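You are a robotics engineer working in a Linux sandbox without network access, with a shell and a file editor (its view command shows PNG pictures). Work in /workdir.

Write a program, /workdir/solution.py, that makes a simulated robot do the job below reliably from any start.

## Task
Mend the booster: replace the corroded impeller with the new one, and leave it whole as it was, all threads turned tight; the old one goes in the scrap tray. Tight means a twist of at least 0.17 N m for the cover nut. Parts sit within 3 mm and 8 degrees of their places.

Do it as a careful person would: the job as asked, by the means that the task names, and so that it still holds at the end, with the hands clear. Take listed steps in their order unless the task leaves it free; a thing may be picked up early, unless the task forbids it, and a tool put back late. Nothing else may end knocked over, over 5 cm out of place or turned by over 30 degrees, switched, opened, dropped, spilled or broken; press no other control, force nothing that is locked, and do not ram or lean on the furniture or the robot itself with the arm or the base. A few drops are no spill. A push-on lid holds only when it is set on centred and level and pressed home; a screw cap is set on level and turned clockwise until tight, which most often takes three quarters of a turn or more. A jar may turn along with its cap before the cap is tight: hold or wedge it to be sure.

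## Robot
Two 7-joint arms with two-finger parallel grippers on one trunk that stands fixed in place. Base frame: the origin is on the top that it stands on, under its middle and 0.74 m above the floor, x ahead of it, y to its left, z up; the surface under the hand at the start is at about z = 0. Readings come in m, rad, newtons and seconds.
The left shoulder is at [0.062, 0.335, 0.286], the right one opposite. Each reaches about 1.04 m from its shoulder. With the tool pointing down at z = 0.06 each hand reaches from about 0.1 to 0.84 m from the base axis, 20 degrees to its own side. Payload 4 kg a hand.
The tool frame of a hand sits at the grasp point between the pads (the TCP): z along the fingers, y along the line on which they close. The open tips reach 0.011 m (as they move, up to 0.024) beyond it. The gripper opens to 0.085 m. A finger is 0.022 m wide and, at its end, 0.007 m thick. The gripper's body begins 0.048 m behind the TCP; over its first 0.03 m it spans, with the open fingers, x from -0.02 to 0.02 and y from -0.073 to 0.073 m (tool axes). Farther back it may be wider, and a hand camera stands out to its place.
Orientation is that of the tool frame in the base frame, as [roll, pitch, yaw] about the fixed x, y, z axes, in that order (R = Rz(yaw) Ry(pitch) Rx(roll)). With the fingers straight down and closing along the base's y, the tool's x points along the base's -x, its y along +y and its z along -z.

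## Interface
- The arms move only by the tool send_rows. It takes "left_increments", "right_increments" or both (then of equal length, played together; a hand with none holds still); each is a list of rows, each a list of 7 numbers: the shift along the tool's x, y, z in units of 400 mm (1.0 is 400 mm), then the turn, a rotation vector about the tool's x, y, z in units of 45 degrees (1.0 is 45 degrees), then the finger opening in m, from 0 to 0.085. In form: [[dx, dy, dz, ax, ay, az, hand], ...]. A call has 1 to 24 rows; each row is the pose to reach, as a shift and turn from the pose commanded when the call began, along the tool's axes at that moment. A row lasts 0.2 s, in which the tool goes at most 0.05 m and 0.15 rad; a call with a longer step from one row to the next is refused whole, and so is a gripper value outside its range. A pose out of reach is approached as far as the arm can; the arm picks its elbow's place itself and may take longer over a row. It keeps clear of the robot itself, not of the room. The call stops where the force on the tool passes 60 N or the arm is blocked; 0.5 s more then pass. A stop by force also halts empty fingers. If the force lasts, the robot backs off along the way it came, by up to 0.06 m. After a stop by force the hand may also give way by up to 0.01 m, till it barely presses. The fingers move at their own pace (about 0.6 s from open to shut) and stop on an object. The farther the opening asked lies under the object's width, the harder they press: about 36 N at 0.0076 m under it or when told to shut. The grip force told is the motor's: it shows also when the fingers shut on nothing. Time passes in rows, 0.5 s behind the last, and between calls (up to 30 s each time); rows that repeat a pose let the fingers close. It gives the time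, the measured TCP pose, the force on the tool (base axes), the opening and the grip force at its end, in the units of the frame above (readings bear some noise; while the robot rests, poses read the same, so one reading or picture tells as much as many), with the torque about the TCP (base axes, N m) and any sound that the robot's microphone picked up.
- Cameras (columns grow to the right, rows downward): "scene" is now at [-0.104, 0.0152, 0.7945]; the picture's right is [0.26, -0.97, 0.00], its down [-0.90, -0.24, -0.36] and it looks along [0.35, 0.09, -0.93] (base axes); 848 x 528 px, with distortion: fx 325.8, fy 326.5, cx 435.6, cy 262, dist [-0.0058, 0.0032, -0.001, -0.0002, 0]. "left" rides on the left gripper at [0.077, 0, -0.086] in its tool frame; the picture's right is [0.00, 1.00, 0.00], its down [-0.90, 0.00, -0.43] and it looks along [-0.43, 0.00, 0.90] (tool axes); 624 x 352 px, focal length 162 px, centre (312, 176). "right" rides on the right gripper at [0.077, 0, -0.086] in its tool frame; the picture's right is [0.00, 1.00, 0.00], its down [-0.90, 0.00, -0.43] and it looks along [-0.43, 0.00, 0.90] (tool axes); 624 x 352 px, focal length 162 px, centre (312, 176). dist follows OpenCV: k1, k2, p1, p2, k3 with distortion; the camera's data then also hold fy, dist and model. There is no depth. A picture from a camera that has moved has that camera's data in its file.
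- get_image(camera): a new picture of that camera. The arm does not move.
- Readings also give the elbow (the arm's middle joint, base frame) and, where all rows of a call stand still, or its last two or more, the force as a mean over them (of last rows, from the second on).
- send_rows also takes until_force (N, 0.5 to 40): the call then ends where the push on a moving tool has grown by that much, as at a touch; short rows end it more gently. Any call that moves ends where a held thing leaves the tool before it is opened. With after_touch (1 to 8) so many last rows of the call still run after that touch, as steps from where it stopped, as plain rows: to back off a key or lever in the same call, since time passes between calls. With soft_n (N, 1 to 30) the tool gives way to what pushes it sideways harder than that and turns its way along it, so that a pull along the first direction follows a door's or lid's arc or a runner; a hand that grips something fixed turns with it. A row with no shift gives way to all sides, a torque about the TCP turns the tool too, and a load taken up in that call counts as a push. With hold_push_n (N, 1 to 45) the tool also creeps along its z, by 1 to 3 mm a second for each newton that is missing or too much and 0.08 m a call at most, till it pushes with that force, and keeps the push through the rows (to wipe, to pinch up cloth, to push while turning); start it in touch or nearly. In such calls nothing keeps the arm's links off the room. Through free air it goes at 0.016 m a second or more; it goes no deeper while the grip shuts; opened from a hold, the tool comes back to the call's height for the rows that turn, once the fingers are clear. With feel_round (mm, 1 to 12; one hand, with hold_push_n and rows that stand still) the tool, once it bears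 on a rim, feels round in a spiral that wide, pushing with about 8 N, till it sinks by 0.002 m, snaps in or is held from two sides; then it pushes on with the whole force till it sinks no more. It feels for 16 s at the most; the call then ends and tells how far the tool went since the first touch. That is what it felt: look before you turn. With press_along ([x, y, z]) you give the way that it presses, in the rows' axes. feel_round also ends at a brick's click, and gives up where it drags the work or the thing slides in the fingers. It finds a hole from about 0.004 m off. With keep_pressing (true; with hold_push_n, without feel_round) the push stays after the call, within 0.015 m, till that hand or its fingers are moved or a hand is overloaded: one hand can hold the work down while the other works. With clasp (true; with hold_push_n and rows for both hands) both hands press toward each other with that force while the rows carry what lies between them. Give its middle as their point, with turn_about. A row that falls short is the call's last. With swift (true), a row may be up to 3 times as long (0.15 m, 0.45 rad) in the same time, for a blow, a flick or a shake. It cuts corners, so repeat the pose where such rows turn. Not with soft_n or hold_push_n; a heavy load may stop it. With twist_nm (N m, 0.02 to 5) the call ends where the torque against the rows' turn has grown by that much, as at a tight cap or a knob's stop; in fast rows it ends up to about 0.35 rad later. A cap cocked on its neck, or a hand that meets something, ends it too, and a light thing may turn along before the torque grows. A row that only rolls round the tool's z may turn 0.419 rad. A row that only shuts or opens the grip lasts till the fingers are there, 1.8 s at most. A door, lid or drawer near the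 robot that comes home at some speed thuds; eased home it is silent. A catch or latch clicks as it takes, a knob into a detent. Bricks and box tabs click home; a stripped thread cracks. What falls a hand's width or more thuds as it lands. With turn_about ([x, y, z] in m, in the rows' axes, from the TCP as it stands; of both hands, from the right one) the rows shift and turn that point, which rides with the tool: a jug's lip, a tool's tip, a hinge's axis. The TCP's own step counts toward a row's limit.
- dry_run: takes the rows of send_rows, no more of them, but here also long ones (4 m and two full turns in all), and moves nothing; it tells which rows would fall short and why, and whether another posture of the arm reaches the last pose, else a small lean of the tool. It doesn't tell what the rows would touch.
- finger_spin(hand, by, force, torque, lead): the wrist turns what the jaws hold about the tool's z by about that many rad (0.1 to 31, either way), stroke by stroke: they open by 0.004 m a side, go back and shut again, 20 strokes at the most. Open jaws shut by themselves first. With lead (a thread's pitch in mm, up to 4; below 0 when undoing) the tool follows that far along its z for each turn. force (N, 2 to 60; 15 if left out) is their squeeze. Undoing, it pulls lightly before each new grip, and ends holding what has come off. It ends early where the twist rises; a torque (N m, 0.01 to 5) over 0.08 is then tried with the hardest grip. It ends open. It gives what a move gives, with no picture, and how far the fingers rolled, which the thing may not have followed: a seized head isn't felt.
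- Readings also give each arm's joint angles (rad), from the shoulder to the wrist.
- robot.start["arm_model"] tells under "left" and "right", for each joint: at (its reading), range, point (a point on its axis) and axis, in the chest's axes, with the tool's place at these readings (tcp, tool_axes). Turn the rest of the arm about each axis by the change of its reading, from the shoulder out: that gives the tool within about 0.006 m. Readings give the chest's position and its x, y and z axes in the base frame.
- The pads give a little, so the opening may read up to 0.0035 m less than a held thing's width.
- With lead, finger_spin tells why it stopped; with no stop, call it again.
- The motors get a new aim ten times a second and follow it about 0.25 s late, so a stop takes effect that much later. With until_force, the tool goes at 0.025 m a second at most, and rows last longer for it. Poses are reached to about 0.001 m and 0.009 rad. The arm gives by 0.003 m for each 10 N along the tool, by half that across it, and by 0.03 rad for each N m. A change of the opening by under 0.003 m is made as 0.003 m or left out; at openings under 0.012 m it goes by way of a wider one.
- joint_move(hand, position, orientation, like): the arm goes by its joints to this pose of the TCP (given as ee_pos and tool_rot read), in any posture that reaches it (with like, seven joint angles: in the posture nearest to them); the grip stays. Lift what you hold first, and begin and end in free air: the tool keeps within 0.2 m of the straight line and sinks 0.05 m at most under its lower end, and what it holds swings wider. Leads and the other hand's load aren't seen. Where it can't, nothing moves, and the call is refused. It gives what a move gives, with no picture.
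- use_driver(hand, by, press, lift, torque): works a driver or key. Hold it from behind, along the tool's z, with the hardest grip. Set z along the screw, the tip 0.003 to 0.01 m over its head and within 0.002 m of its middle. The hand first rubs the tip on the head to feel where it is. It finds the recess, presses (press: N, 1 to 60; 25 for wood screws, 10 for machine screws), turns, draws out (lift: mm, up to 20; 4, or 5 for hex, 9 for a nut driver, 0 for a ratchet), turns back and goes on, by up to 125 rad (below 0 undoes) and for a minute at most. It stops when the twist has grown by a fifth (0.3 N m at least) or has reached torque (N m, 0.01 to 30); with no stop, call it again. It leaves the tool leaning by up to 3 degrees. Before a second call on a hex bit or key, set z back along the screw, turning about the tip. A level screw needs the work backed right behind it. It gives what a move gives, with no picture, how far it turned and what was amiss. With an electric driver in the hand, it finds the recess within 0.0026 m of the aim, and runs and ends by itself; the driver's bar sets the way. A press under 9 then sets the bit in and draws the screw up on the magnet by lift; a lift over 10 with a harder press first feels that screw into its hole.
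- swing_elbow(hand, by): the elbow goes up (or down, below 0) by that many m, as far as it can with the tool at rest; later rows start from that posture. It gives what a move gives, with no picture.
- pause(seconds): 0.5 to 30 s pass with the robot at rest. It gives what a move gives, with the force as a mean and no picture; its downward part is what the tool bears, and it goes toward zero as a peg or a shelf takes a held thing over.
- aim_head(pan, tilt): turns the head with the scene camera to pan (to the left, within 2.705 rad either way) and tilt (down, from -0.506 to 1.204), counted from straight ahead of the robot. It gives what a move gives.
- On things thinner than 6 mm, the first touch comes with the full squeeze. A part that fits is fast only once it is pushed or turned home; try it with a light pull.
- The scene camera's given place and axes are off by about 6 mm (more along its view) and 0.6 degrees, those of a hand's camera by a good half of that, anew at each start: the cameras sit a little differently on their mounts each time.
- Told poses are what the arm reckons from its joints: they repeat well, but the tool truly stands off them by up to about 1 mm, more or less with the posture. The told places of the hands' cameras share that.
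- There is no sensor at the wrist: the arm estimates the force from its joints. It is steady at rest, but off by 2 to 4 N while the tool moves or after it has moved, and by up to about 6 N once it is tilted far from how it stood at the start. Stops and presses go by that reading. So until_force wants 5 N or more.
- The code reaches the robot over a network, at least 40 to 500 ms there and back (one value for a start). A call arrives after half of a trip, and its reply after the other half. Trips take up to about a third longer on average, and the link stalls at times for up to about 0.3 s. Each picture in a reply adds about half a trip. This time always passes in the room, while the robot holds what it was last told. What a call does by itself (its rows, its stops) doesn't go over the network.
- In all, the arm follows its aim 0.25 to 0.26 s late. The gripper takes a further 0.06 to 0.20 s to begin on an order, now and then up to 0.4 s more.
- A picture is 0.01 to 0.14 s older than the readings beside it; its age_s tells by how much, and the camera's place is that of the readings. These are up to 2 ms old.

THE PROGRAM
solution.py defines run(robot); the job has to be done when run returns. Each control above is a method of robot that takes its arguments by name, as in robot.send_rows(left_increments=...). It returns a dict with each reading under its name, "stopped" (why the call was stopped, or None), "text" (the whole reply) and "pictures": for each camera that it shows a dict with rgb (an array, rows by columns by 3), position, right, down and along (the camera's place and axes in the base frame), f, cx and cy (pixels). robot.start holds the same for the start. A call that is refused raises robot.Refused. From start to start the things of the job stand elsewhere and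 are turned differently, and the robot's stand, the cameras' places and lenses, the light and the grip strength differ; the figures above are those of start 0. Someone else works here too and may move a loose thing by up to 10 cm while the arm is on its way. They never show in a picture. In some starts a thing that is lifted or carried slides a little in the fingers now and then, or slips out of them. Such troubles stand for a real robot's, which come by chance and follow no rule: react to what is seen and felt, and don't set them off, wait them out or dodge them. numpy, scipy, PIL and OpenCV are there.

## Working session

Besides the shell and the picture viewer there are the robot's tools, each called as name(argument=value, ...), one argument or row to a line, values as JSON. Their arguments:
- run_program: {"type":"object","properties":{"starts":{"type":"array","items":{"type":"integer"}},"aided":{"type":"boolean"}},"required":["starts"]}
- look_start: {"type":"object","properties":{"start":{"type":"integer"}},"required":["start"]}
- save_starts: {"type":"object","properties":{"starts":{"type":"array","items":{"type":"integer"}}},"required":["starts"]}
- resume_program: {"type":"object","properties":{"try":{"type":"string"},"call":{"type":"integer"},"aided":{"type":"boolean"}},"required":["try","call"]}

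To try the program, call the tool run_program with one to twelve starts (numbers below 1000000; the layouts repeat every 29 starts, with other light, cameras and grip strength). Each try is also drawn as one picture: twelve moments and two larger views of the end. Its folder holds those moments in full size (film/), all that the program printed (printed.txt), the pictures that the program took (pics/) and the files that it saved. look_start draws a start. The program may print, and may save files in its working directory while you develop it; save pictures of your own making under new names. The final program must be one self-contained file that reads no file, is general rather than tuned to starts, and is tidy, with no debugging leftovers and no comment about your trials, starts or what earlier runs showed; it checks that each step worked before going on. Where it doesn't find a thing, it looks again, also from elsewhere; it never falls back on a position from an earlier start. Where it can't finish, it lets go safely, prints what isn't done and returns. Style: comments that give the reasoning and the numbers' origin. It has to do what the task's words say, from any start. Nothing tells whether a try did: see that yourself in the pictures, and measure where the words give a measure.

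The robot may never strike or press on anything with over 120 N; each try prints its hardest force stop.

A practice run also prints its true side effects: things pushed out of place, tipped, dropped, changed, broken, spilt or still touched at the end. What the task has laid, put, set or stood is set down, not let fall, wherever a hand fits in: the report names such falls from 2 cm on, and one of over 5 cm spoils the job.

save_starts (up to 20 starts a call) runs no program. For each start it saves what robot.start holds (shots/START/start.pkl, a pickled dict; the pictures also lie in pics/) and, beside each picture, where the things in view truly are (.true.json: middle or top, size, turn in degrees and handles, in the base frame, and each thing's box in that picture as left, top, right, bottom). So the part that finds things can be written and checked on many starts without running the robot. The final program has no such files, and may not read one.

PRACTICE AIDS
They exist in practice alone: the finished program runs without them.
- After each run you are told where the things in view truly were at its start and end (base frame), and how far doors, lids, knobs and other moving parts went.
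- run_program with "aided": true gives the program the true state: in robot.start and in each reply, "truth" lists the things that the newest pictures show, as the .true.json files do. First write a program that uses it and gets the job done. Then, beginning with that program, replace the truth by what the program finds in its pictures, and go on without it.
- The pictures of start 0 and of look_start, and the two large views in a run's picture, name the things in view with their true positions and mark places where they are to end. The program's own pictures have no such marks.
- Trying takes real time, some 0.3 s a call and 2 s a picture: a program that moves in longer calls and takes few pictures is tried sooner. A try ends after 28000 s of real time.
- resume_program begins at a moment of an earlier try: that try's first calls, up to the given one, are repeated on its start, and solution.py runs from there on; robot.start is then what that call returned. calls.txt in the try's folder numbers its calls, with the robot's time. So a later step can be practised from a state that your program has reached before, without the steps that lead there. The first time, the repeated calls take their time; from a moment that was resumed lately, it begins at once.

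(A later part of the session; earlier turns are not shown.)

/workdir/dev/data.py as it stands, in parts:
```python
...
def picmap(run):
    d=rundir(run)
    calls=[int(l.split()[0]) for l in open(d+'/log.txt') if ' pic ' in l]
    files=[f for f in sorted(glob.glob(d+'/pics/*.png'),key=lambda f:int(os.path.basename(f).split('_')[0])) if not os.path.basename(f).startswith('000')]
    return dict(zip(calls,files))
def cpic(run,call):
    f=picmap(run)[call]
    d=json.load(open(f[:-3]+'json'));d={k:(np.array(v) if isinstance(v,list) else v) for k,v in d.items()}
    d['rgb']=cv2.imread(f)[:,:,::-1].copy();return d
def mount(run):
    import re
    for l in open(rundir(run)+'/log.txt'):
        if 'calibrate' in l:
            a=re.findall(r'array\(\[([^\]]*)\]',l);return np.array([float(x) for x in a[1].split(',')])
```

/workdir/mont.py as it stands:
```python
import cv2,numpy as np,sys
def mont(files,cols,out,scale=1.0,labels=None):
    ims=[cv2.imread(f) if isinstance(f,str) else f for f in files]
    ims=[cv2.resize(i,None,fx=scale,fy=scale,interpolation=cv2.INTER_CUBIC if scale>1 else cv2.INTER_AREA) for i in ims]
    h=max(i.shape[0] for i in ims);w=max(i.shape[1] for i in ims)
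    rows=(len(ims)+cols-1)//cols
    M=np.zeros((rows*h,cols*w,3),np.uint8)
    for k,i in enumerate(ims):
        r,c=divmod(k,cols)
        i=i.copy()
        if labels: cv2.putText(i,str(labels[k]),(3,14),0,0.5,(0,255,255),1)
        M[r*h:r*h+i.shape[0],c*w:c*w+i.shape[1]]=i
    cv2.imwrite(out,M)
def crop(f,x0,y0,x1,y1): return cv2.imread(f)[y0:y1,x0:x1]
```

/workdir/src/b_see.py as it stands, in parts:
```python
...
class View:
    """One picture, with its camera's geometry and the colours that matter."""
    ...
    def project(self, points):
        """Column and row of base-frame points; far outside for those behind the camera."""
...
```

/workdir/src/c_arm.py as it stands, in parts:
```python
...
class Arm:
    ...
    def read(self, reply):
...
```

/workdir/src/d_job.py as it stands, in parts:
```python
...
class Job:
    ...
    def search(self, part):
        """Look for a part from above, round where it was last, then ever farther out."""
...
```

run_program(
  starts=[0,1,2,6,9,10,15,16,19,21,23,25],
  aided=true,
)

```text
start 0: the program ran to its end; ended at 56 s after 45 calls; force stops 0; side effects: none; picture: runs/016_start0/film.png
truly, at the start (base frame, m): new impeller middle [0.057, -0.104, 0.012], turned 173.0 degrees; pump cover middle [0.189, -0.08, 0.166], turned -90.0 degrees; cover nut middle [0.227, -0.127, 0.167], turned -90.0 degrees; cover nut middle [0.227, -0.033, 0.167], turned -90.0 degrees; cover nut middle [0.146, -0.08, 0.167], turned -90.0 degrees; booster scrap top [0.21, 0.12, 0.004], turned -90.0 degrees; leaflet middle [0.511, 0.07, 0.133], turned -99.0 degrees; thumb nut middle [0.346, -0.392, 0.008], turned -90.0 degrees; thumb nut middle [0.289, -0.392, 0.008], turned -90.0 degrees; thumb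 nut middle [0.232, -0.392, 0.008], turned -90.0 degrees; scrap tray middle [0.21, 0.12, 0.014], turned -90.0 degrees; green slat middle [0.323, -0.535, 0.033], turned -90.0 degrees; thumb nut middle [0.175, -0.392, 0.008], turned -90.0 degrees; white slat middle [0.365, -0.535, 0.033], turned -90.0 degrees; white slat middle [0.281, -0.535, 0.033], turned -90.0 degrees; white slat middle [0.239, -0.535, 0.033], turned -90.0 degrees
truly, at the end (base frame, m): new impeller middle [0.057, -0.104, 0.012], turned 173.0 degrees; pump cover middle [0.189, -0.08, 0.166], turned -90.0 degrees; cover nut middle [0.227, -0.127, 0.167], turned -90.0 degrees; cover nut middle [0.227, -0.033, 0.167], turned -90.0 degrees; cover nut middle [0.146, -0.08, 0.167], turned -90.0 degrees; booster scrap top [0.21, 0.12, 0.004], turned -90.0 degrees; white slat middle [0.365, -0.535, 0.033], turned -90.0 degrees; green slat middle [0.323, -0.535, 0.033], turned -90.0 degrees; thumb nut middle [0.346, -0.392, 0.008], turned -90.0 degrees; white slat middle [0.281, -0.535, 0.033], turned -90.0 degrees; thumb nut middle [0.289, -0.392, 0.008], turned -90.0 degrees; white slat middle [0.239, -0.535, 0.033], turned -90.0 degrees; thumb nut middle [0.232, -0.392, 0.008], turned -90.0 degrees
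!! 18 survey a pose was out of reach
!! 20 back_off a pose was out of reach
!! 22 back_off a pose was out of reach
!! 24 back_off a pose was out of reach
!! 26 back_off a pose was out of reach
!! 28 back_off a pose was out of reach
!! 30 back_off a pose was out of reach
Stopped, as a pose was out of reach. Not done: find the pump, the new impeller and the tray; take the first nut off; take the second nut off; take the third nut off; take the cover off; lay the corroded impeller in the tray; fit the new impeller; fit the cover; screw the first nut tight; screw the second nut tight; screw the third nut tight
!! 32 back_off a pose was out of reach
!! 34 back_off a pose was out of reach
!! 36 back_off a pose was out of reach
!! 38 back_off a pose was out of reach
!! 40 back_off a pose was out of reach
!! 42 back_off a pose was out of reach
!! 44 back_off a pose was out of reach
clock 55.7

start 1: the program ran to its end; ended at 919 s after 400 calls; force stops 0; side effects: none; picture: runs/016_start1/film.png
truly, at the start (base frame, m): new impeller middle [0.167, -0.202, 0.012], turned -44.0 degrees; pump cover middle [0.239, -0.08, 0.166], turned -90.0 degrees; cover nut middle [0.277, -0.127, 0.167], turned -90.0 degrees; cover nut middle [0.277, -0.033, 0.167], turned -90.0 degrees; cover nut middle [0.196, -0.08, 0.167], turned -90.0 degrees; booster scrap top [0.26, 0.12, 0.004], turned -90.0 degrees; leaflet middle [0.524, 0.064, 0.133], turned -83.0 degrees; scrap tray middle [0.26, 0.12, 0.014], turned -90.0 degrees
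truly, at the end (base frame, m): pump cover middle [0.24, -0.08, 0.166], turned -90.0 degrees; cover nut middle [0.277, -0.127, 0.167], turned 73.0 degrees; cover nut middle [0.277, -0.033, 0.167], turned 52.0 degrees; cover nut middle [0.196, -0.08, 0.167], turned 115.0 degrees; corroded impeller middle [0.261, 0.123, 0.016], turned -113.0 degrees; booster scrap top [0.26, 0.12, 0.004], turned -90.0 degrees; white slat middle [0.415, -0.535, 0.033], turned -90.0 degrees; green slat middle [0.373, -0.535, 0.033], turned -90.0 degrees; white slat middle [0.331, -0.535, 0.033], turned -90.0 degrees; thumb nut middle [0.396, -0.392, 0.008], turned -90.0 degrees; white slat middle [0.289, -0.535, 0.033], turned -90.0 degrees; thumb nut middle [0.339, -0.392, 0.008], turned -90.0 degrees; green slat middle [0.247, -0.535, 0.033], turned -90.0 degrees; thumb nut middle [0.282, -0.392, 0.008], turned -90.0 degrees; slat board middle [0.31, -0.535, 0.009], turned -90.0 degrees; white slat middle [0.205, -0.535, 0.033], turned -90.0 degrees
!! 334 check_hold the third nut slid in the fingers
The booster is mended.
clock 919.2

start 2: the program ran to its end; ended at 985 s after 429 calls; force stops 0; side effects: none; picture: runs/016_start2/film.png
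truly, at the start (base frame, m): new impeller middle [0.309, -0.196, 0.012], turned -3.0 degrees; pump cover middle [0.239, -0.03, 0.166], turned -90.0 degrees; cover nut middle [0.277, -0.077, 0.167], turned -90.0 degrees; cover nut middle [0.277, 0.017, 0.167], turned -90.0 degrees; cover nut middle [0.196, -0.03, 0.167], turned -90.0 degrees; booster scrap top [0.26, 0.17, 0.004], turned -90.0 degrees; leaflet middle [0.485, 0.202, 0.133], turned -96.0 degrees; scrap tray middle [0.26, 0.17, 0.014], turned -90.0 degrees; thumb nut middle [0.339, -0.342, 0.008], turned -90.0 degrees; thumb nut middle [0.396, -0.342, 0.008], turned -90.0 degrees; thumb nut middle [0.282, -0.342, 0.008], turned -90.0 degrees
truly, at the end (base frame, m): new impeller middle [0.25, -0.03, 0.153], turned 2.0 degrees; pump cover middle [0.24, -0.029, 0.166], turned -90.0 degrees; cover nut middle [0.277, -0.077, 0.167], turned 79.0 degrees; cover nut middle [0.277, 0.017, 0.167], turned 55.0 degrees; cover nut middle [0.196, -0.03, 0.167], turned -22.0 degrees; corroded impeller middle [0.26, 0.169, 0.016], turned -111.0 degrees; booster scrap top [0.26, 0.17, 0.004], turned -90.0 degrees; green slat middle [0.373, -0.485, 0.033], turned -90.0 degrees; white slat middle [0.415, -0.485, 0.033], turned -90.0 degrees; white slat middle [0.331, -0.485, 0.033], turned -90.0 degrees; white slat middle [0.289, -0.485, 0.033], turned -90.0 degrees; green slat middle [0.247, -0.485, 0.033], turned -90.0 degrees; leaflet middle [0.485, 0.202, 0.133], turned -96.0 degrees; thumb nut middle [0.396, -0.342, 0.008], turned -90.0 degrees; slat board middle [0.31, -0.485, 0.009], turned -90.0 degrees; thumb nut middle [0.339, -0.342, 0.008], turned -90.0 degrees
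The booster is mended.
clock 984.7

start 6: the program ran to its end; ended at 1133 s after 429 calls; force stops 0; side effects: none; picture: runs/016_start6/film.png
truly, at the start (base frame, m): new impeller middle [0.003, -0.126, 0.012], turned 123.0 degrees; pump cover middle [0.189, -0.08, 0.166], turned -90.0 degrees; cover nut middle [0.227, -0.127, 0.167], turned -90.0 degrees; cover nut middle [0.227, -0.033, 0.167], turned -90.0 degrees; cover nut middle [0.146, -0.08, 0.167], turned -90.0 degrees; booster scrap top [0.21, 0.12, 0.004], turned -90.0 degrees; leaflet middle [0.396, 0.036, 0.133], turned -94.0 degrees; white slat middle [0.365, -0.535, 0.033], turned -90.0 degrees; green slat middle [0.323, -0.535, 0.033], turned -90.0 degrees; white slat middle [0.281, -0.535, 0.033], turned -90.0 degrees; thumb nut middle [0.346, -0.392, 0.008], turned -90.0 degrees; white slat middle [0.239, -0.535, 0.033], turned -90.0 degrees; leaflet middle [0.726, -0.425, 0.133], turned 90.0 degrees; thumb nut middle [0.289, -0.392, 0.008], turned -90.0 degrees; slat board middle [0.26, -0.535, 0.009], turned -90.0 degrees; green slat middle [0.197, -0.535, 0.033], turned -90.0 degrees
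truly, at the end (base frame, m): pump cover middle [0.19, -0.08, 0.166], turned -90.0 degrees; cover nut middle [0.227, -0.127, 0.167], turned -175.0 degrees; cover nut middle [0.227, -0.033, 0.167], turned 86.0 degrees; cover nut middle [0.146, -0.08, 0.167], turned 21.0 degrees; corroded impeller middle [0.21, 0.119, 0.016], turned -109.0 degrees; booster scrap top [0.21, 0.12, 0.004], turned -90.0 degrees; white slat middle [0.365, -0.535, 0.033], turned -90.0 degrees; green slat middle [0.323, -0.535, 0.033], turned -90.0 degrees; white slat middle [0.281, -0.535, 0.033], turned -90.0 degrees; thumb nut middle [0.346, -0.392, 0.008], turned -90.0 degrees; thumb nut middle [0.289, -0.392, 0.008], turned -90.0 degrees; white slat middle [0.239, -0.535, 0.033], turned -90.0 degrees; thumb nut middle [0.232, -0.392, 0.008], turned -90.0 degrees; slat board middle [0.26, -0.535, 0.009], turned -90.0 degrees
The booster is mended.
clock 1132.9

start 9: the program ran to its end; ended at 862 s after 400 calls; force stops 0; side effects: none; picture: runs/016_start9/film.png
truly, at the start (base frame, m): new impeller middle [0.472, -0.195, 0.012], turned -130.0 degrees; pump cover middle [0.239, -0.13, 0.166], turned -90.0 degrees; cover nut middle [0.277, -0.177, 0.167], turned -90.0 degrees; cover nut middle [0.277, -0.083, 0.167], turned -90.0 degrees; cover nut middle [0.196, -0.13, 0.167], turned -90.0 degrees; booster scrap top [0.26, 0.07, 0.004], turned -90.0 degrees; leaflet middle [0.493, 0.124, 0.133], turned -89.0 degrees; white slat middle [0.415, -0.585, 0.033], turned -90.0 degrees; green slat middle [0.373, -0.585, 0.033], turned -90.0 degrees; thumb nut middle [0.396, -0.442, 0.008], turned -90.0 degrees; white slat middle [0.331, -0.585, 0.033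], turned -90.0 degrees; thumb nut middle [0.339, -0.442, 0.008], turned -90.0 degrees; white slat middle [0.289, -0.585, 0.033], turned -90.0 degrees; thumb nut middle [0.282, -0.442, 0.008], turned -90.0 degrees; slat board middle [0.31, -0.585, 0.009], turned -90.0 degrees; green slat middle [0.247, -0.585, 0.033], turned -90.0 degrees
truly, at the end (base frame, m): new impeller middle [0.25, -0.13, 0.153], turned -91.0 degrees; pump cover middle [0.239, -0.13, 0.166], turned -90.0 degrees; cover nut middle [0.277, -0.177, 0.167], turned 64.0 degrees; cover nut middle [0.39, -0.197, 0.013], turned 95.0 degrees; cover nut middle [0.196, -0.13, 0.167], turned 58.0 degrees; corroded impeller middle [0.26, 0.07, 0.016], turned -116.0 degrees; booster scrap top [0.26, 0.07, 0.004], turned -90.0 degrees; thumb nut middle [0.396, -0.442, 0.008], turned -90.0 degrees; thumb nut middle [0.339, -0.442, 0.008], turned -90.0 degrees; white slat middle [0.415, -0.585, 0.033], turned -90.0 degrees; green slat middle [0.373, -0.585, 0.033], turned -90.0 degrees; white slat middle [0.331, -0.585, 0.033], turned -90.0 degrees; thumb nut middle [0.282, -0.442, 0.008], turned -90.0 degrees; white slat middle [0.289, -0.585, 0.033], turned -90.0 degrees; green slat middle [0.247, -0.585, 0.033], turned -90.0 degrees; thumb nut middle [0.225, -0.442, 0.008], turned -90.0 degrees
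!! 111 set_down the third nut slipped out of the hand
!! 156 check_hold the new impeller slid in the fingers
!! 184 fit the cover slipped out of the hand
!! 215 start_nut the first nut slipped out of the hand
!! 367 pick the third nut does not lie upright
!! 372 pick the third nut does not lie upright
!! 377 pick the third nut does not lie upright
!! 382 pick the third nut does not lie upright
!! 387 pick the third nut does not lie upright
!! 392 pick the third nut does not lie upright
!! 397 pick the third nut does not lie upright
Stopped, as the third nut does not lie upright. Not done: screw the third nut tight
clock 861.9

start 10: the program ran to its end; ended at 1007 s after 383 calls; force stops 0; side effects: none; picture: runs/016_start10/film.png
truly, at the start (base frame, m): new impeller middle [0.432, -0.153, 0.012], turned 108.0 degrees; pump cover middle [0.239, -0.03, 0.166], turned -90.0 degrees; cover nut middle [0.277, -0.077, 0.167], turned -90.0 degrees; cover nut middle [0.277, 0.017, 0.167], turned -90.0 degrees; cover nut middle [0.196, -0.03, 0.167], turned -90.0 degrees; booster scrap top [0.26, 0.17, 0.004], turned -90.0 degrees; leaflet middle [0.464, 0.202, 0.133], turned -100.0 degrees; scrap tray middle [0.26, 0.17, 0.014], turned -90.0 degrees; thumb nut middle [0.396, -0.342, 0.008], turned -90.0 degrees; thumb nut middle [0.339, -0.342, 0.008], turned -90.0 degrees; thumb nut middle [0.282, -0.342, 0.008], turned -90.0 degrees; thumb nut middle [0.225, -0.342, 0.008], turned -90.0 degrees; green slat middle [0.373, -0.485, 0.033], turned -90.0 degrees; white slat middle [0.415, -0.485, 0.033], turned -90.0 degrees; white slat middle [0.331, -0.485, 0.033], turned -90.0 degrees; white slat middle [0.289, -0.485, 0.033], turned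 -90.0 degrees
truly, at the end (base frame, m): new impeller middle [0.25, -0.03, 0.153], turned -179.0 degrees; pump cover middle [0.239, -0.03, 0.166], turned -90.0 degrees; cover nut middle [0.277, -0.077, 0.167], turned 78.0 degrees; cover nut middle [0.277, 0.017, 0.167], turned -39.0 degrees; cover nut middle [0.196, -0.03, 0.167], turned 75.0 degrees; corroded impeller middle [0.258, 0.17, 0.016], turned -112.0 degrees; booster scrap top [0.26, 0.17, 0.004], turned -90.0 degrees; green slat middle [0.373, -0.485, 0.033], turned -90.0 degrees; white slat middle [0.415, -0.485, 0.033], turned -90.0 degrees; white slat middle [0.331, -0.485, 0.033], turned -90.0 degrees; white slat middle [0.289, -0.485, 0.033], turned -90.0 degrees; leaflet middle [0.464, 0.202, 0.133], turned -100.0 degrees; green slat middle [0.247, -0.485, 0.033], turned -90.0 degrees; thumb nut middle [0.396, -0.342, 0.008], turned -90.0 degrees; slat board middle [0.31, -0.485, 0.009], turned -90.0 degrees; thumb nut middle [0.339, -0.342, 0.008], turned -90.0 degrees
The booster is mended.
clock 1006.9

start 15: the program ran to its end; ended at 52 s after 45 calls; force stops 0; side effects: none; picture: runs/016_start15/film.png
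truly, at the start (base frame, m): new impeller middle [0.039, -0.104, 0.012], turned 117.0 degrees; pump cover middle [0.189, -0.08, 0.166], turned -90.0 degrees; cover nut middle [0.227, -0.127, 0.167], turned -90.0 degrees; cover nut middle [0.227, -0.033, 0.167], turned -90.0 degrees; cover nut middle [0.146, -0.08, 0.167], turned -90.0 degrees; booster scrap top [0.21, 0.12, 0.004], turned -90.0 degrees; leaflet middle [0.559, 0.065, 0.133], turned -89.0 degrees; thumb nut middle [0.346, -0.392, 0.008], turned -90.0 degrees; thumb nut middle [0.289, -0.392, 0.008], turned -90.0 degrees; thumb nut middle [0.232, -0.392, 0.008], turned -90.0 degrees; white slat middle [0.365, -0.535, 0.033], turned -90.0 degrees; thumb nut middle [0.175, -0.392, 0.008], turned -90.0 degrees
truly, at the end (base frame, m): new impeller middle [0.039, -0.104, 0.012], turned 117.0 degrees; pump cover middle [0.189, -0.08, 0.166], turned -90.0 degrees; cover nut middle [0.227, -0.127, 0.167], turned -90.0 degrees; cover nut middle [0.227, -0.033, 0.167], turned -90.0 degrees; cover nut middle [0.146, -0.08, 0.167], turned -90.0 degrees; booster scrap top [0.21, 0.12, 0.004], turned -90.0 degrees; white slat middle [0.365, -0.535, 0.033], turned -90.0 degrees; green slat middle [0.323, -0.535, 0.033], turned -90.0 degrees; thumb nut middle [0.346, -0.392, 0.008], turned -90.0 degrees; white slat middle [0.281, -0.535, 0.033], turned -90.0 degrees; thumb nut middle [0.289, -0.392, 0.008], turned -90.0 degrees; white slat middle [0.239, -0.535, 0.033], turned -90.0 degrees; thumb nut middle [0.232, -0.392, 0.008], turned -90.0 degrees
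!! 18 survey a pose was out of reach
!! 20 back_off a pose was out of reach
!! 22 back_off a pose was out of reach
!! 24 back_off a pose was out of reach
!! 26 back_off a pose was out of reach
!! 28 back_off a pose was out of reach
!! 30 back_off a pose was out of reach
Stopped, as a pose was out of reach. Not done: find the pump, the new impeller and the tray; take the first nut off; take the second nut off; take the third nut off; take the cover off; lay the corroded impeller in the tray; fit the new impeller; fit the cover; screw the first nut tight; screw the second nut tight; screw the third nut tight
!! 32 back_off a pose was out of reach
!! 34 back_off a pose was out of reach
!! 36 back_off a pose was out of reach
!! 38 back_off a pose was out of reach
!! 40 back_off a pose was out of reach
!! 42 back_off a pose was out of reach
!! 44 back_off a pose was out of reach
clock 51.6

start 16: the program ran to its end; ended at 337 s after 154 calls; force stops 0; side effects: none; picture: runs/016_start16/film.png
truly, at the start (base frame, m): new impeller middle [0.136, -0.012, 0.012], turned 132.0 degrees; pump cover middle [0.239, -0.08, 0.166], turned -90.0 degrees; cover nut middle [0.277, -0.127, 0.167], turned -90.0 degrees; cover nut middle [0.277, -0.033, 0.167], turned -90.0 degrees; cover nut middle [0.196, -0.08, 0.167], turned -90.0 degrees; booster scrap top [0.26, 0.12, 0.004], turned -90.0 degrees; leaflet middle [0.453, 0.098, 0.133], turned -88.0 degrees; scrap tray middle [0.26, 0.12, 0.014], turned -90.0 degrees
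truly, at the end (base frame, m): new impeller middle [0.136, -0.012, 0.012], turned 132.0 degrees; pump cover middle [0.239, -0.08, 0.166], turned -90.0 degrees; cover nut middle [0.255, -0.051, 0.167], turned 33.0 degrees; cover nut middle [0.277, -0.033, 0.167], turned -90.0 degrees; cover nut middle [0.351, -0.23, 0.009], turned -75.0 degrees; booster scrap top [0.26, 0.12, 0.004], turned -90.0 degrees; green slat middle [0.373, -0.535, 0.033], turned -90.0 degrees; white slat middle [0.415, -0.535, 0.033], turned -90.0 degrees; white slat middle [0.331, -0.535, 0.033], turned -90.0 degrees; thumb nut middle [0.396, -0.392, 0.008], turned -90.0 degrees; white slat middle [0.289, -0.535, 0.033], turned -90.0 degrees; thumb nut middle [0.339, -0.392, 0.008], turned -90.0 degrees; green slat middle [0.247, -0.535, 0.033], turned -90.0 degrees; thumb nut middle [0.282, -0.392, 0.008], turned -90.0 degrees; slat board middle [0.31, -0.535, 0.009], turned -90.0 degrees; white slat middle [0.205, -0.535, 0.033], turned -90.0 degrees
!! 81 set_down the second nut slipped out of the hand
!! 107 search the second nut is nowhere in sight
!! 113 unscrew the fingers met something above the third nut
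!! 120 unscrew the fingers met something above the third nut
!! 127 unscrew the fingers met something above the third nut
!! 132 unscrew the fingers met something above the third nut
!! 139 unscrew the fingers met something above the third nut
!! 146 unscrew the fingers met something above the third nut
!! 151 unscrew the fingers met something above the third nut
Stopped, as the fingers met something above the third nut. Not done: take the third nut off; take the cover off; lay the corroded impeller in the tray; fit the new impeller; fit the cover; screw the first nut tight; screw the second nut tight; screw the third nut tight
clock 337.1

start 19: the program ran to its end; ended at 1071 s after 427 calls; force stops 0; side effects: none; picture: runs/016_start19/film.png
truly, at the start (base frame, m): new impeller middle [0.123, -0.068, 0.012], turned -81.0 degrees; pump cover middle [0.239, -0.08, 0.166], turned -90.0 degrees; cover nut middle [0.277, -0.127, 0.167], turned -90.0 degrees; cover nut middle [0.277, -0.033, 0.167], turned -90.0 degrees; cover nut middle [0.196, -0.08, 0.167], turned -90.0 degrees; booster scrap top [0.26, 0.12, 0.004], turned -90.0 degrees; leaflet middle [0.573, 0.046, 0.133], turned -88.0 degrees; scrap tray middle [0.26, 0.12, 0.014], turned -90.0 degrees; thumb nut middle [0.339, -0.392, 0.008], turned -90.0 degrees; thumb nut middle [0.282, -0.392, 0.008], turned -90.0 degrees; thumb nut middle [0.396, -0.392, 0.008], turned -90.0 degrees
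truly, at the end (base frame, m): new impeller middle [0.25, -0.08, 0.153], turned 180.0 degrees; pump cover middle [0.239, -0.08, 0.166], turned -90.0 degrees; cover nut middle [0.277, -0.127, 0.167], turned 24.0 degrees; cover nut middle [0.277, -0.033, 0.167], turned -1.0 degrees; cover nut middle [0.196, -0.08, 0.167], turned -73.0 degrees; corroded impeller middle [0.261, 0.12, 0.016], turned -114.0 degrees; booster scrap top [0.26, 0.12, 0.004], turned -90.0 degrees; white slat middle [0.415, -0.535, 0.033], turned -90.0 degrees; green slat middle [0.373, -0.535, 0.033], turned -90.0 degrees; white slat middle [0.331, -0.535, 0.033], turned -90.0 degrees; thumb nut middle [0.396, -0.392, 0.008], turned -90.0 degrees; white slat middle [0.289, -0.535, 0.033], turned -90.0 degrees; thumb nut middle [0.339, -0.392, 0.008], turned -90.0 degrees; green slat middle [0.247, -0.535, 0.033], turned -90.0 degrees; thumb nut middle [0.282, -0.392, 0.008], turned -90.0 degrees; slat board middle [0.31, -0.535, 0.009], turned -90.0 degrees
The booster is mended.
clock 1071.3

start 21: the program ran to its end; ended at 945 s after 406 calls; force stops 0; side effects: none; picture: runs/016_start21/film.png
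truly, at the start (base frame, m): new impeller middle [0.214, 0.366, 0.012], turned 13.0 degrees; pump cover middle [0.239, 0.57, 0.166], turned -90.0 degrees; cover nut middle [0.277, 0.523, 0.167], turned -90.0 degrees; cover nut middle [0.277, 0.617, 0.167], turned -90.0 degrees; cover nut middle [0.196, 0.57, 0.167], turned -90.0 degrees; booster scrap top [0.26, 0.77, 0.004], turned -90.0 degrees; green slat middle [0.373, 0.115, 0.033], turned -90.0 degrees; white slat middle [0.331, 0.115, 0.033], turned -90.0 degrees; white slat middle [0.415, 0.115, 0.033], turned -90.0 degrees; white slat middle [0.289, 0.115, 0.033], turned -90.0 degrees; green slat middle [0.247, 0.115, 0.033], turned -90.0 degrees; slat board middle [0.31, 0.115, 0.009], turned -90.0 degrees; white slat middle [0.205, 0.115, 0.033], turned -90.0 degrees; scrap tray middle [0.26, 0.77, 0.014], turned -90.0 degrees; thumb nut middle [0.396, 0.258, 0.008], turned -90.0 degrees; thumb nut middle [0.339, 0.258, 0.008], turned -90.0 degrees
truly, at the end (base frame, m): pump cover middle [0.24, 0.57, 0.166], turned -90.0 degrees; cover nut middle [0.277, 0.523, 0.167], turned 26.0 degrees; cover nut middle [0.277, 0.617, 0.167], turned 49.0 degrees; cover nut middle [0.196, 0.57, 0.167], turned 70.0 degrees; corroded impeller middle [0.262, 0.771, 0.016], turned -115.0 degrees; booster scrap top [0.26, 0.77, 0.004], turned -90.0 degrees
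The booster is mended.
clock 945.3

start 23: the program ran to its end; ended at 275 s after 110 calls; force stops 0; side effects: none; picture: runs/016_start23/film.png
truly, at the start (base frame, m): new impeller middle [0.411, -0.147, 0.012], turned -164.0 degrees; pump cover middle [0.239, -0.03, 0.166], turned -90.0 degrees; cover nut middle [0.277, -0.077, 0.167], turned -90.0 degrees; cover nut middle [0.277, 0.017, 0.167], turned -90.0 degrees; cover nut middle [0.196, -0.03, 0.167], turned -90.0 degrees; booster scrap top [0.26, 0.17, 0.004], turned -90.0 degrees; leaflet middle [0.565, 0.169, 0.133], turned -73.0 degrees; scrap tray middle [0.26, 0.17, 0.014], turned -90.0 degrees; thumb nut middle [0.339, -0.342, 0.008], turned -90.0 degrees
truly, at the end (base frame, m): new impeller middle [0.411, -0.147, 0.012], turned -164.0 degrees; pump cover middle [0.24, -0.03, 0.166], turned -90.0 degrees; cover nut middle [0.277, -0.077, 0.167], turned -90.0 degrees; cover nut middle [0.277, 0.017, 0.167], turned -90.0 degrees; cover nut middle [0.253, 0.549, 0.012], turned -107.0 degrees; booster scrap top [0.26, 0.17, 0.004], turned -90.0 degrees; green slat middle [0.373, -0.485, 0.033], turned -90.0 degrees; white slat middle [0.415, -0.485, 0.033], turned -90.0 degrees; white slat middle [0.331, -0.485, 0.033], turned -90.0 degrees; white slat middle [0.289, -0.485, 0.033], turned -90.0 degrees; green slat middle [0.247, -0.485, 0.033], turned -90.0 degrees; thumb nut middle [0.396, -0.342, 0.008], turned -90.0 degrees; slat board middle [0.31, -0.485, 0.009], turned -90.0 degrees; thumb nut middle [0.339, -0.342, 0.008], turned -90.0 degrees; white slat middle [0.205, -0.485, 0.033], turned -90.0 degrees; thumb nut middle [0.282, -0.342, 0.008],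 turned -90.0 degrees
!! 51 unscrew the fingers did not close on the first nut
!! 61 unscrew the fingers did not close on the first nut
!! 71 unscrew the fingers did not close on the first nut
!! 79 unscrew the fingers did not close on the first nut
!! 90 unscrew the fingers did not close on the first nut
!! 98 unscrew the fingers did not close on the first nut
!! 106 unscrew the fingers did not close on the first nut
Stopped, as the fingers did not close on the first nut. Not done: take the first nut off; take the second nut off; take the third nut off; take the cover off; lay the corroded impeller in the tray; fit the new impeller; fit the cover; screw the first nut tight; screw the second nut tight; screw the third nut tight
clock 274.9

start 25: the program ran to its end; ended at 941 s after 429 calls; force stops 0; side effects: none; picture: runs/016_start25/film.png
truly, at the start (base frame, m): new impeller middle [0.043, -0.1, 0.012], turned -175.0 degrees; pump cover middle [0.239, -0.03, 0.166], turned -90.0 degrees; cover nut middle [0.277, -0.077, 0.167], turned -90.0 degrees; cover nut middle [0.277, 0.017, 0.167], turned -90.0 degrees; cover nut middle [0.196, -0.03, 0.167], turned -90.0 degrees; booster scrap top [0.26, 0.17, 0.004], turned -90.0 degrees; leaflet middle [0.432, 0.253, 0.133], turned -89.0 degrees; scrap tray middle [0.26, 0.17, 0.014], turned -90.0 degrees; thumb nut middle [0.339, -0.342, 0.008], turned -90.0 degrees; thumb nut middle [0.396, -0.342, 0.008], turned -90.0 degrees; thumb nut middle [0.282, -0.342, 0.008], turned -90.0 degrees; thumb nut middle [0.225, -0.342, 0.008], turned -90.0 degrees
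truly, at the end (base frame, m): pump cover middle [0.239, -0.029, 0.166], turned -90.0 degrees; cover nut middle [0.277, -0.077, 0.167], turned 82.0 degrees; cover nut middle [0.277, 0.017, 0.167], turned -158.0 degrees; cover nut middle [0.196, -0.03, 0.167], turned 68.0 degrees; corroded impeller middle [0.261, 0.172, 0.016], turned -129.0 degrees; booster scrap top [0.26, 0.17, 0.004], turned -90.0 degrees; leaflet middle [0.432, 0.253, 0.133], turned -89.0 degrees; green slat middle [0.373, -0.485, 0.033], turned -90.0 degrees; white slat middle [0.415, -0.485, 0.033], turned -90.0 degrees; white slat middle [0.331, -0.485, 0.033], turned -90.0 degrees; white slat middle [0.289, -0.485, 0.033], turned -90.0 degrees; green slat middle [0.247, -0.485, 0.033], turned -90.0 degrees; thumb nut middle [0.396, -0.342, 0.008], turned -90.0 degrees; slat board middle [0.31, -0.485, 0.009], turned -90.0 degrees; thumb nut middle [0.339, -0.342, 0.008], turned -90.0 degrees; white slat middle [0.205, -0.485, 0.033], turned -90.0 degrees
!! 181 check_hold the new impeller slid in the fingers
!! 305 start_nut the second nut slipped out of the hand
The booster is mended.
clock 940.7
```

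```bash
cd /workdir; cat > dev/lg.sh <<'EOF'
#!/bin/bash
# lg.sh run from to
awk -v a=$2 -v b=$3 '$1>=a && $1<=b' /workdir/runs/$1/log.txt | sed "s/ el 0\.[0-9]*//; s/stopped in row \([0-9]*\) (\w* hand): \(.\{0,30\}\).*/STOP \1 \2/; s/ q7 [-0-9.]*//; s/  */ /g; s/'//g" | cut -c1-${4:-170}
EOF
chmod +x dev/lg.sh; dev/lg.sh 016_start0 15 20 330; echo; dev/lg.sh 016_start23 36 52; grep -h SHED runs/016_*/log.txt | sed 's/.*SHED//' | python3 -c "
import sys,numpy as np
for tag in ('loose','tight'):
    pass
L=[l.strip().split(' ',1) for l in sys.stdin]
for tag in ('loose','tight'):
    A=np.array([eval(b) for a,b in L if a==tag]);print(tag,A.shape)
    for k,n in enumerate(('T','shed','spring')):
        print(n,'mean of 8:',np.round(np.sort(A[:,k].mean(1)),2),'max of 8: %.2f..%.2f'%(A[:,k].max(1).min(),A[:,k].max(1).max()))
"
```

```text
 15 25.8 pic right
 16 28.4 go r 5 [ 0.3704 -0.0803 0.3405] h0.684 F [-0.4, -1.1, 0.3] Tz -0.13 w 0.0851 0.1 
 17 28.4 pic right
 18 30.0 go r 5 [ 0.3481 -0.0256 0.3416] h0.820 F [0.0, -0.5, -1.2] Tz -0.03 w 0.0851 0.1 
 18 30.0 !! survey Trouble a pose was out of reach
 18 30.0 > back_off
 19 31.6 go r 1 [ 0.3487 -0.0238 0.3415] h0.820 F [-0.5, -1.0, -0.1] Tz -0.02 w 0.0851 0.1 
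 20 32.6 go r 3 [ 0.3488 -0.0255 0.3614] h0.820 F [0.9, 1.5, -0.8] Tz -0.14 w 0.0851 0.1 
 20 32.6 !! back_off Trouble a pose was out of reach
 20 32.6 > back_off

 36 79.1 go r 12 [ 0.1953 -0.0305 0.1913] h-1.091 F [-0.7, -0.9, -1.0] Tz 0.09 w 0.0389 0.0 
 37 83.6 go r 12 [ 0.1963 -0.0294 0.1926] h-2.938 F [1.9, 5.2, -1.6] Tz 0.03 w 0.0241 41.9 
 38 88.1 go r 12 [ 0.1956 -0.0301 0.1919] h-1.100 F [-2.1, -2.0, -0.7] Tz 0.1 w 0.0385 0.0 
 39 92.6 go r 12 [ 0.1965 -0.0296 0.1928] h-2.941 F [-2.1, 4.6, -0.4] Tz -0.03 w 0.0248 36.8 
 40 97.0 go r 12 [ 0.1952 -0.0312 0.1919] h-1.098 F [-0.8, 1.3, 0.0] Tz 0.1 w 0.0389 0.1 
 41 101.6 go r 12 [ 0.1963 -0.0296 0.194 ] h-2.938 F [0.9, 3.8, -0.3] Tz 0.0 w 0.0241 41.7 
 42 106.3 go r 12 [ 0.1955 -0.0307 0.1936] h-1.094 F [-2.7, 0.0, -0.9] Tz 0.06 w 0.0385 0.1 
 43 110.6 go r 12 [ 0.1964 -0.0296 0.1951] h-2.943 F [1.5, 4.0, -0.7] Tz 0.11 w 0.0248 37.1 
 44 115.0 go r 12 [ 0.1955 -0.0305 0.1938] h-1.094 F [-0.7, 0.8, -0.6] Tz 0.13 w 0.0389 0.1 
 45 119.5 go r 12 [ 0.1961 -0.0295 0.1952] h-2.941 F [1.0, 4.9, -0.9] Tz 0.03 w 0.0245 42.4 
 46 124.8 go r 12 [ 0.1956 -0.031 0.194 ] h-1.093 F [0.2, 2.1, -0.9] Tz 0.1 w 0.0385 0.2 
 47 129.3 go r 12 [ 0.196 -0.0301 0.1958] h-2.944 F [-1.7, 2.8, -0.6] Tz 0.03 w 0.0248 36.4 
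 47 129.3 > comes_free
 48 130.2 go r 1 [ 0.1964 -0.0318 0.1987] h-2.946 F [-0.4, -0.5, -2.4] Tz -0.01 w 0.0248 36.9 
 49 131.0 go r 1 [ 0.1963 -0.0317 0.1972] h-2.948 F [-0.8, -2.6, 3.8] Tz 0.04 w 0.0248 36.1 
 49 131.0 < comes_free False 
 50 136.0 go r 12 [ 0.1963 -0.0308 0.1953] h-1.098 F [-1.8, 0.6, -1.6] Tz 0.04 w 0.0389 0.0 heard: thud
 51 140.3 go r 12 [ 0.1972 -0.0312 0.1959] h-2.939 F [-0.3, -1.3, -1.5] Tz 0.13 w 0.0158 0.1 
 51 140.3 !! unscrew Trouble the fingers did not close on the first nut
 51 140.3 > back_off
 52 141.4 go r 1 [ 0.1967 -0.0313 0.1956] h-2.943 F [0.9, -2.6, -1.9] Tz 0.1 w 0.0281 0.1 
loose (8, 3, 8)
T mean of 8: [-0.1  -0.05 -0.01  0.    0.02  0.03  0.05  0.16] max of 8: -0.02..0.36
shed mean of 8: [-0.01 -0.01  0.    0.01  0.01  0.01  0.01  0.02] max of 8: 0.03..0.08
spring mean of 8: [-0.04  0.    0.    0.01  0.04  0.04  0.08  0.1 ] max of 8: 0.00..0.30
tight (23, 3, 8)
T mean of 8: [0.09 0.09 0.11 0.11 0.11 0.15 0.15 0.15 0.16 0.17 0.18 0.19 0.2  0.2
 0.23 0.24 0.26 0.26 0.26 0.27 0.27 0.3  0.4 ] max of 8: 0.22..0.61
shed mean of 8: [0.12 0.14 0.15 0.15 0.15 0.16 0.16 0.16 0.17 0.17 0.17 0.17 0.17 0.18
 0.18 0.19 0.2  0.2  0.2  0.21 0.22 0.22 0.25] max of 8: 0.26..0.42
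spring mean of 8: [0.16 0.16 0.16 0.17 0.18 0.19 0.2  0.21 0.21 0.21 0.22 0.22 0.23 0.23
 0.24 0.26 0.26 0.26 0.26 0.26 0.27 0.27 0.28] max of 8: 0.30..0.57
```

```bash
cd /workdir; cat > dev/drops.py <<'EOF'
import sys,glob,pickle,re,numpy as np
for d in sorted(sum([glob.glob('/workdir/runs/%s_start*'%a) for a in sys.argv[1:]],[])):
    L=open(d+'/log.txt').read().split('\n');T=pickle.load(open(d+'/truths.pkl','rb'))
    for i,l in enumerate(L):
        if '!!' in l and 'Dropped' in l:
            n=int(l.split()[0]);nm='cover nut' if ' nut' in l else 'pump cover' if 'cover' in l else 'new impeller' if 'new' in l else 'corroded impeller'
            g=[x for x in L[:i] if ' go ' in x][-2:]
            print(d[-7:],n,nm)
            for x in g: print('    ',re.sub(r' +',' ',re.sub(r' F \[.*?\] Tz \S+| q7 \S+ el \S+','',x))[:130])
            seen={}
            for c,t in T:
                if n<c<n+25:
                    for k in t or []:
                        if k['name']==nm: seen[tuple(k['centre'])]=(k['yaw'],k.get('tilt'))
            print('    ',seen)
EOF
python3 dev/drops.py 016; python3 - <<'EOF'
import glob,re,numpy as np
R=[]
for f in glob.glob('/workdir/runs/01[56]_*/log.txt'):
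    L=open(f).read().split('\n');G=[]
    for l in L:
        m=re.search(r'go \w \d+ \[ ?(\S+) +(\S+) +(\S+) *\] h\S+ F \[(\S+), (\S+), (\S+)\]',l)
        if m: G.append((float(m[3]),float(m[6])))
        if '> comes_free' in l: k=len(G)
        if '< comes_free' in l: R.append(('True' in l,(G[k][0]-G[k-1][0])*1e3,G[k][1]-G[k-1][1],G[k][1]))
R=np.array(R);np.set_printoptions(precision=1,suppress=True,linewidth=200)
for t in (1,0):
    A=R[R[:,0]==t];print(t,len(A));
    for c in (1,2,3): print(np.sort(A[:,c]))
EOF
```

```text
start16 81 cover nut
      79 235.9 go r 1 [ 0.2771 -0.1275 0.1993] h2.951 w 0.0244 42.8 
      81 238.5 go r 21 [ 0.2397 -0.0221 0.2394] h2.758 w 0.0159 0.0 stopped in row 9 (right hand): the held thing left the tool; the co
     {(0.255, -0.051, 0.17): (32.0, 42), (0.277, -0.033, 0.167): (-90.0, 0), (0.351, -0.23, 0.009): (-75.0, 0)}
start25 305 cover nut
      303 665.0 go r 1 [ 0.3999 -0.1094 0.0307] h0.337 w 0.0248 36.0 
      305 667.5 go r 21 [ 0.3998 -0.1103 0.2382] h0.337 w 0.0157 0.1 heard: thud stopped in row 10 (right hand): the held thing left th
     {(0.398, -0.111, 0.009): (-56.0, 0), (0.371, -0.169, 0.009): (70.0, 0), (0.196, -0.03, 0.167): (68.0, 0), (0.276, -0.077, 0.217): (104.0, 0)}
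_start9 111 cover nut
      109 352.1 go r 1 [ 0.2765 -0.0848 0.1991] h3.047 w 0.0244 42.0 
      111 354.2 go r 21 [ 0.3276 -0.1185 0.2399] h2.576 w 0.0136 0.0 heard: thud stopped in row 7 (right hand): the held thing left the
     {(0.35, -0.3, 0.009): (-70.0, 0), (0.288, -0.26, 0.013): (47.0, 90), (0.38, -0.24, 0.009): (-71.0, 0)}
_start9 184 pump cover
      182 464.5 go r 1 [ 0.4692 -0.3405 0.0423] h-0.002 w 0.0341 43.0 
      184 466.9 go r 21 [ 0.4694 -0.3405 0.2143] h-0.002 w 0.0229 0.0 heard: thud stopped in row 8 (right hand): the held thing left th
     {(0.462, -0.341, 0.016): (-89.0, 0), (0.462, -0.342, 0.016): (-89.0, 0), (0.24, -0.13, 0.216): (-90.0, 0)}
_start9 215 cover nut
      213 506.4 go r 1 [ 0.3796 -0.24 0.0313] h0.295 w 0.0249 36.3 
      215 508.1 go r 21 [ 0.3792 -0.2399 0.1356] h0.295 w 0.0152 0.2 stopped in row 5 (right hand): the held thing left the tool; the c
     {(0.35, -0.3, 0.009): (-70.0, 0), (0.288, -0.26, 0.013): (47.0, 90), (0.384, -0.254, 0.009): (-59.0, 0), (0.196, -0.129, 0.218): (98.0, 0)}
1 35
[3.  3.  3.1 3.1 3.2 3.2 3.2 3.2 3.2 3.3 3.3 3.3 3.5 3.7 3.7 3.7 3.7 3.8 3.9 4.  4.  4.  4.  4.  4.1 4.2 4.2 4.3 4.4 4.4 4.4 4.4 4.5 4.6 4.6]
[-4.1 -4.  -3.8 -3.7 -3.5 -3.5 -2.7 -2.5 -2.  -2.  -1.7 -1.6 -1.6 -1.5 -1.3 -1.  -0.9 -0.7 -0.7 -0.5 -0.4 -0.4 -0.3 -0.3 -0.3 -0.2  0.   0.   0.1  0.1  0.3  0.4  0.7  1.   2.5]
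[-2.5 -2.4 -2.3 -2.1 -2.  -1.7 -1.7 -1.6 -1.4 -1.4 -1.4 -1.2 -1.2 -1.2 -1.2 -1.  -0.9 -0.9 -0.9 -0.7 -0.7 -0.7 -0.6 -0.6 -0.5 -0.4 -0.4 -0.3 -0.1  0.   0.1  0.4  0.7  1.   1.9]
0 47
[0.  0.  0.  0.  0.  0.  0.  0.  0.  0.  0.  0.  0.  0.  0.  0.  0.  0.1 0.1 0.1 0.1 0.1 0.1 0.1 0.1 0.1 1.6 1.7 2.1 2.2 2.2 2.4 2.4 2.4 2.4 2.4 2.7 2.7 2.7 2.8 2.8 2.8 2.8 2.9 2.9 2.9 3. ]
[-13.  -12.2 -12.2 -12.  -12.  -12.  -11.9 -11.8 -11.6 -11.5 -11.5 -11.5 -11.5 -11.4 -11.3 -11.2 -11.2 -11.  -10.6 -10.5 -10.  -10.   -9.7  -9.4  -9.2  -9.   -5.4  -4.4  -4.   -3.8  -3.   -2.9  -2.7
  -2.6  -2.5  -2.4  -2.4  -2.   -1.9  -1.8  -1.8  -0.7  -0.5  -0.4  -0.4  -0.4   0.1]
[-16.6 -16.5 -15.2 -15.2 -14.5 -14.4 -14.3 -14.2 -13.8 -13.7 -13.3 -12.7 -12.7 -12.5 -12.1 -12.  -11.3 -11.2 -10.8 -10.6 -10.   -9.7  -9.6  -9.5  -8.1  -7.4  -2.4  -1.7  -1.5  -1.2  -1.   -1.   -0.9
  -0.8  -0.8  -0.6  -0.3  -0.2  -0.2  -0.1   0.    0.1   0.2   0.3   0.7   0.8   1. ]
```

```bash
cd /workdir/dev; cat > t7.py <<'EOF'
from data import *;from sol import *
import sys;sys.path.append('..');from mont import mont
ims=[];lab=[]
def crop(r,c,p):
    v=View(cpic(r,c),mount(r));u=v.project(np.array(p)).astype(int)
    im=np.pad(v.picture['rgb'],((40,40),(40,40),(0,0)))[u[1]:u[1]+80,u[0]:u[0]+80,::-1]
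    m=np.pad(v.colours['brass'],40)[u[1]:u[1]+80,u[0]:u[0]+80]
    if im.shape[:2]==(80,80):
        ims.append(np.vstack([im,np.dstack([m*255]*3).astype(np.uint8)]));lab.append(f'{r[9:]} {c}')
for c in [c for c in picmap('016_start9') if 111<c<125]+[367,372]: crop('016_start9',c,(0.288,-0.26,0.013))
for c in [c for c in picmap('016_start16') if 81<c<107][:7]: crop('016_start16',c,(0.255,-0.051,0.167))
mont(ims,6,'../v/m1.png',3,lab)
# mover check
for d in sorted(glob.glob('/workdir/runs/01[56]_*')):
    T=pickle.load(open(d+'/truths.pkl','rb'))
    for nm in ('new impeller','scrap tray'):
        P=[]
        for c,t in T:
            for k in t or []:
                if k['name']==nm and k['centre'][2]<0.03 and (not P or np.hypot(*(np.array(k['centre'])-P[-1][1])[:2])>0.005): P.append((c,k['centre']))
        if len(P)>1: print(d[-11:],nm,P)
EOF
python3 t7.py
```

```text
015_start20 new impeller [(4, [0.127, -0.006, 0.012]), (194, [0.09, 0.16, 0.012])]
/015_start3 new impeller [(4, [0.269, -0.274, 0.012]), (177, [0.49, -0.329, 0.012])]
/015_start5 new impeller [(4, [0.11, -0.239, 0.012]), (170, [0.29, -0.098, 0.012]), (188, [0.189, 0.271, 0.012])]
/016_start1 new impeller [(4, [0.167, -0.202, 0.012]), (162, [0.12, 0.04, 0.012])]
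016_start10 new impeller [(4, [0.432, -0.153, 0.012]), (149, [0.426, -0.072, 0.012])]
016_start21 new impeller [(4, [0.214, 0.366, 0.012]), (157, [0.08, 0.74, 0.012])]
016_start25 new impeller [(4, [0.043, -0.1, 0.012]), (173, [0.389, -0.031, 0.012]), (190, [0.1, 0.17, 0.012])]
/016_start6 new impeller [(4, [0.003, -0.126, 0.012]), (170, [0.181, 0.271, 0.012])]
/016_start9 new impeller [(4, [0.472, -0.195, 0.012]), (164, [0.451, -0.191, 0.012])]
```

View /workdir/v/m1.png

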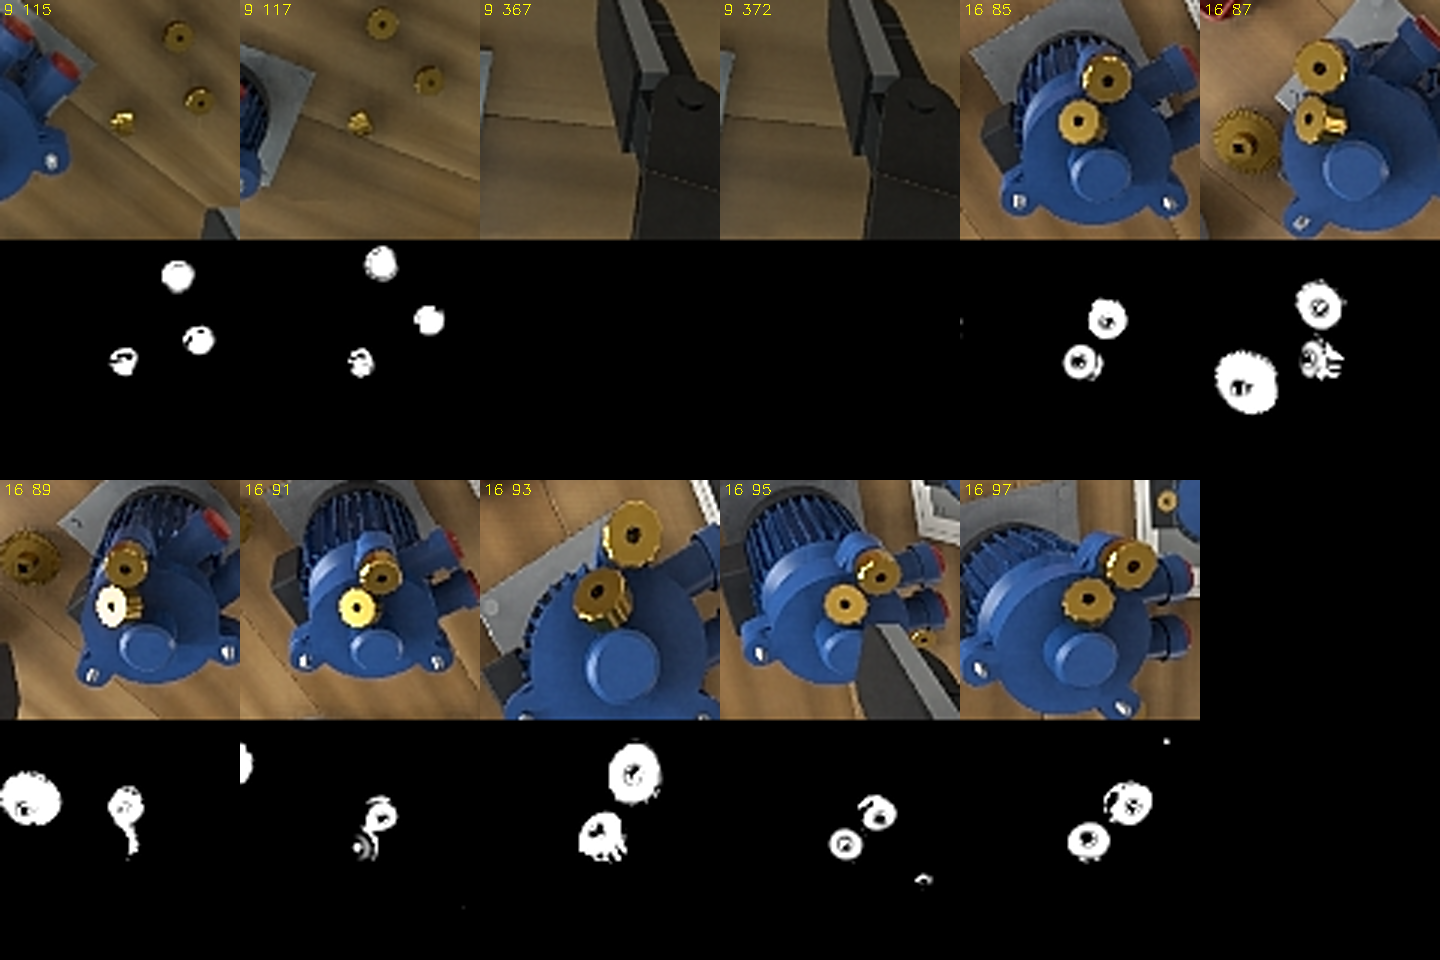

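```bash
cd /workdir; ls runs/016_start23/film; python3 -c "
from mont import *
import glob
f=sorted(glob.glob('runs/016_start23/film/*'))
mont(['runs/016_start23/pics/000_scene.png',f[-1],f[-2],'runs/016_start21/pics/000_scene.png'],2,'v/m1.png',0.85)"
```

```text
00_0s.png
01_17s.png
02_34s.png
03_56s.png
04_79s.png
05_106s.png
06_125s.png
07_156s.png
08_183s.png
09_218s.png
10_245s.png
11_275s.png
```

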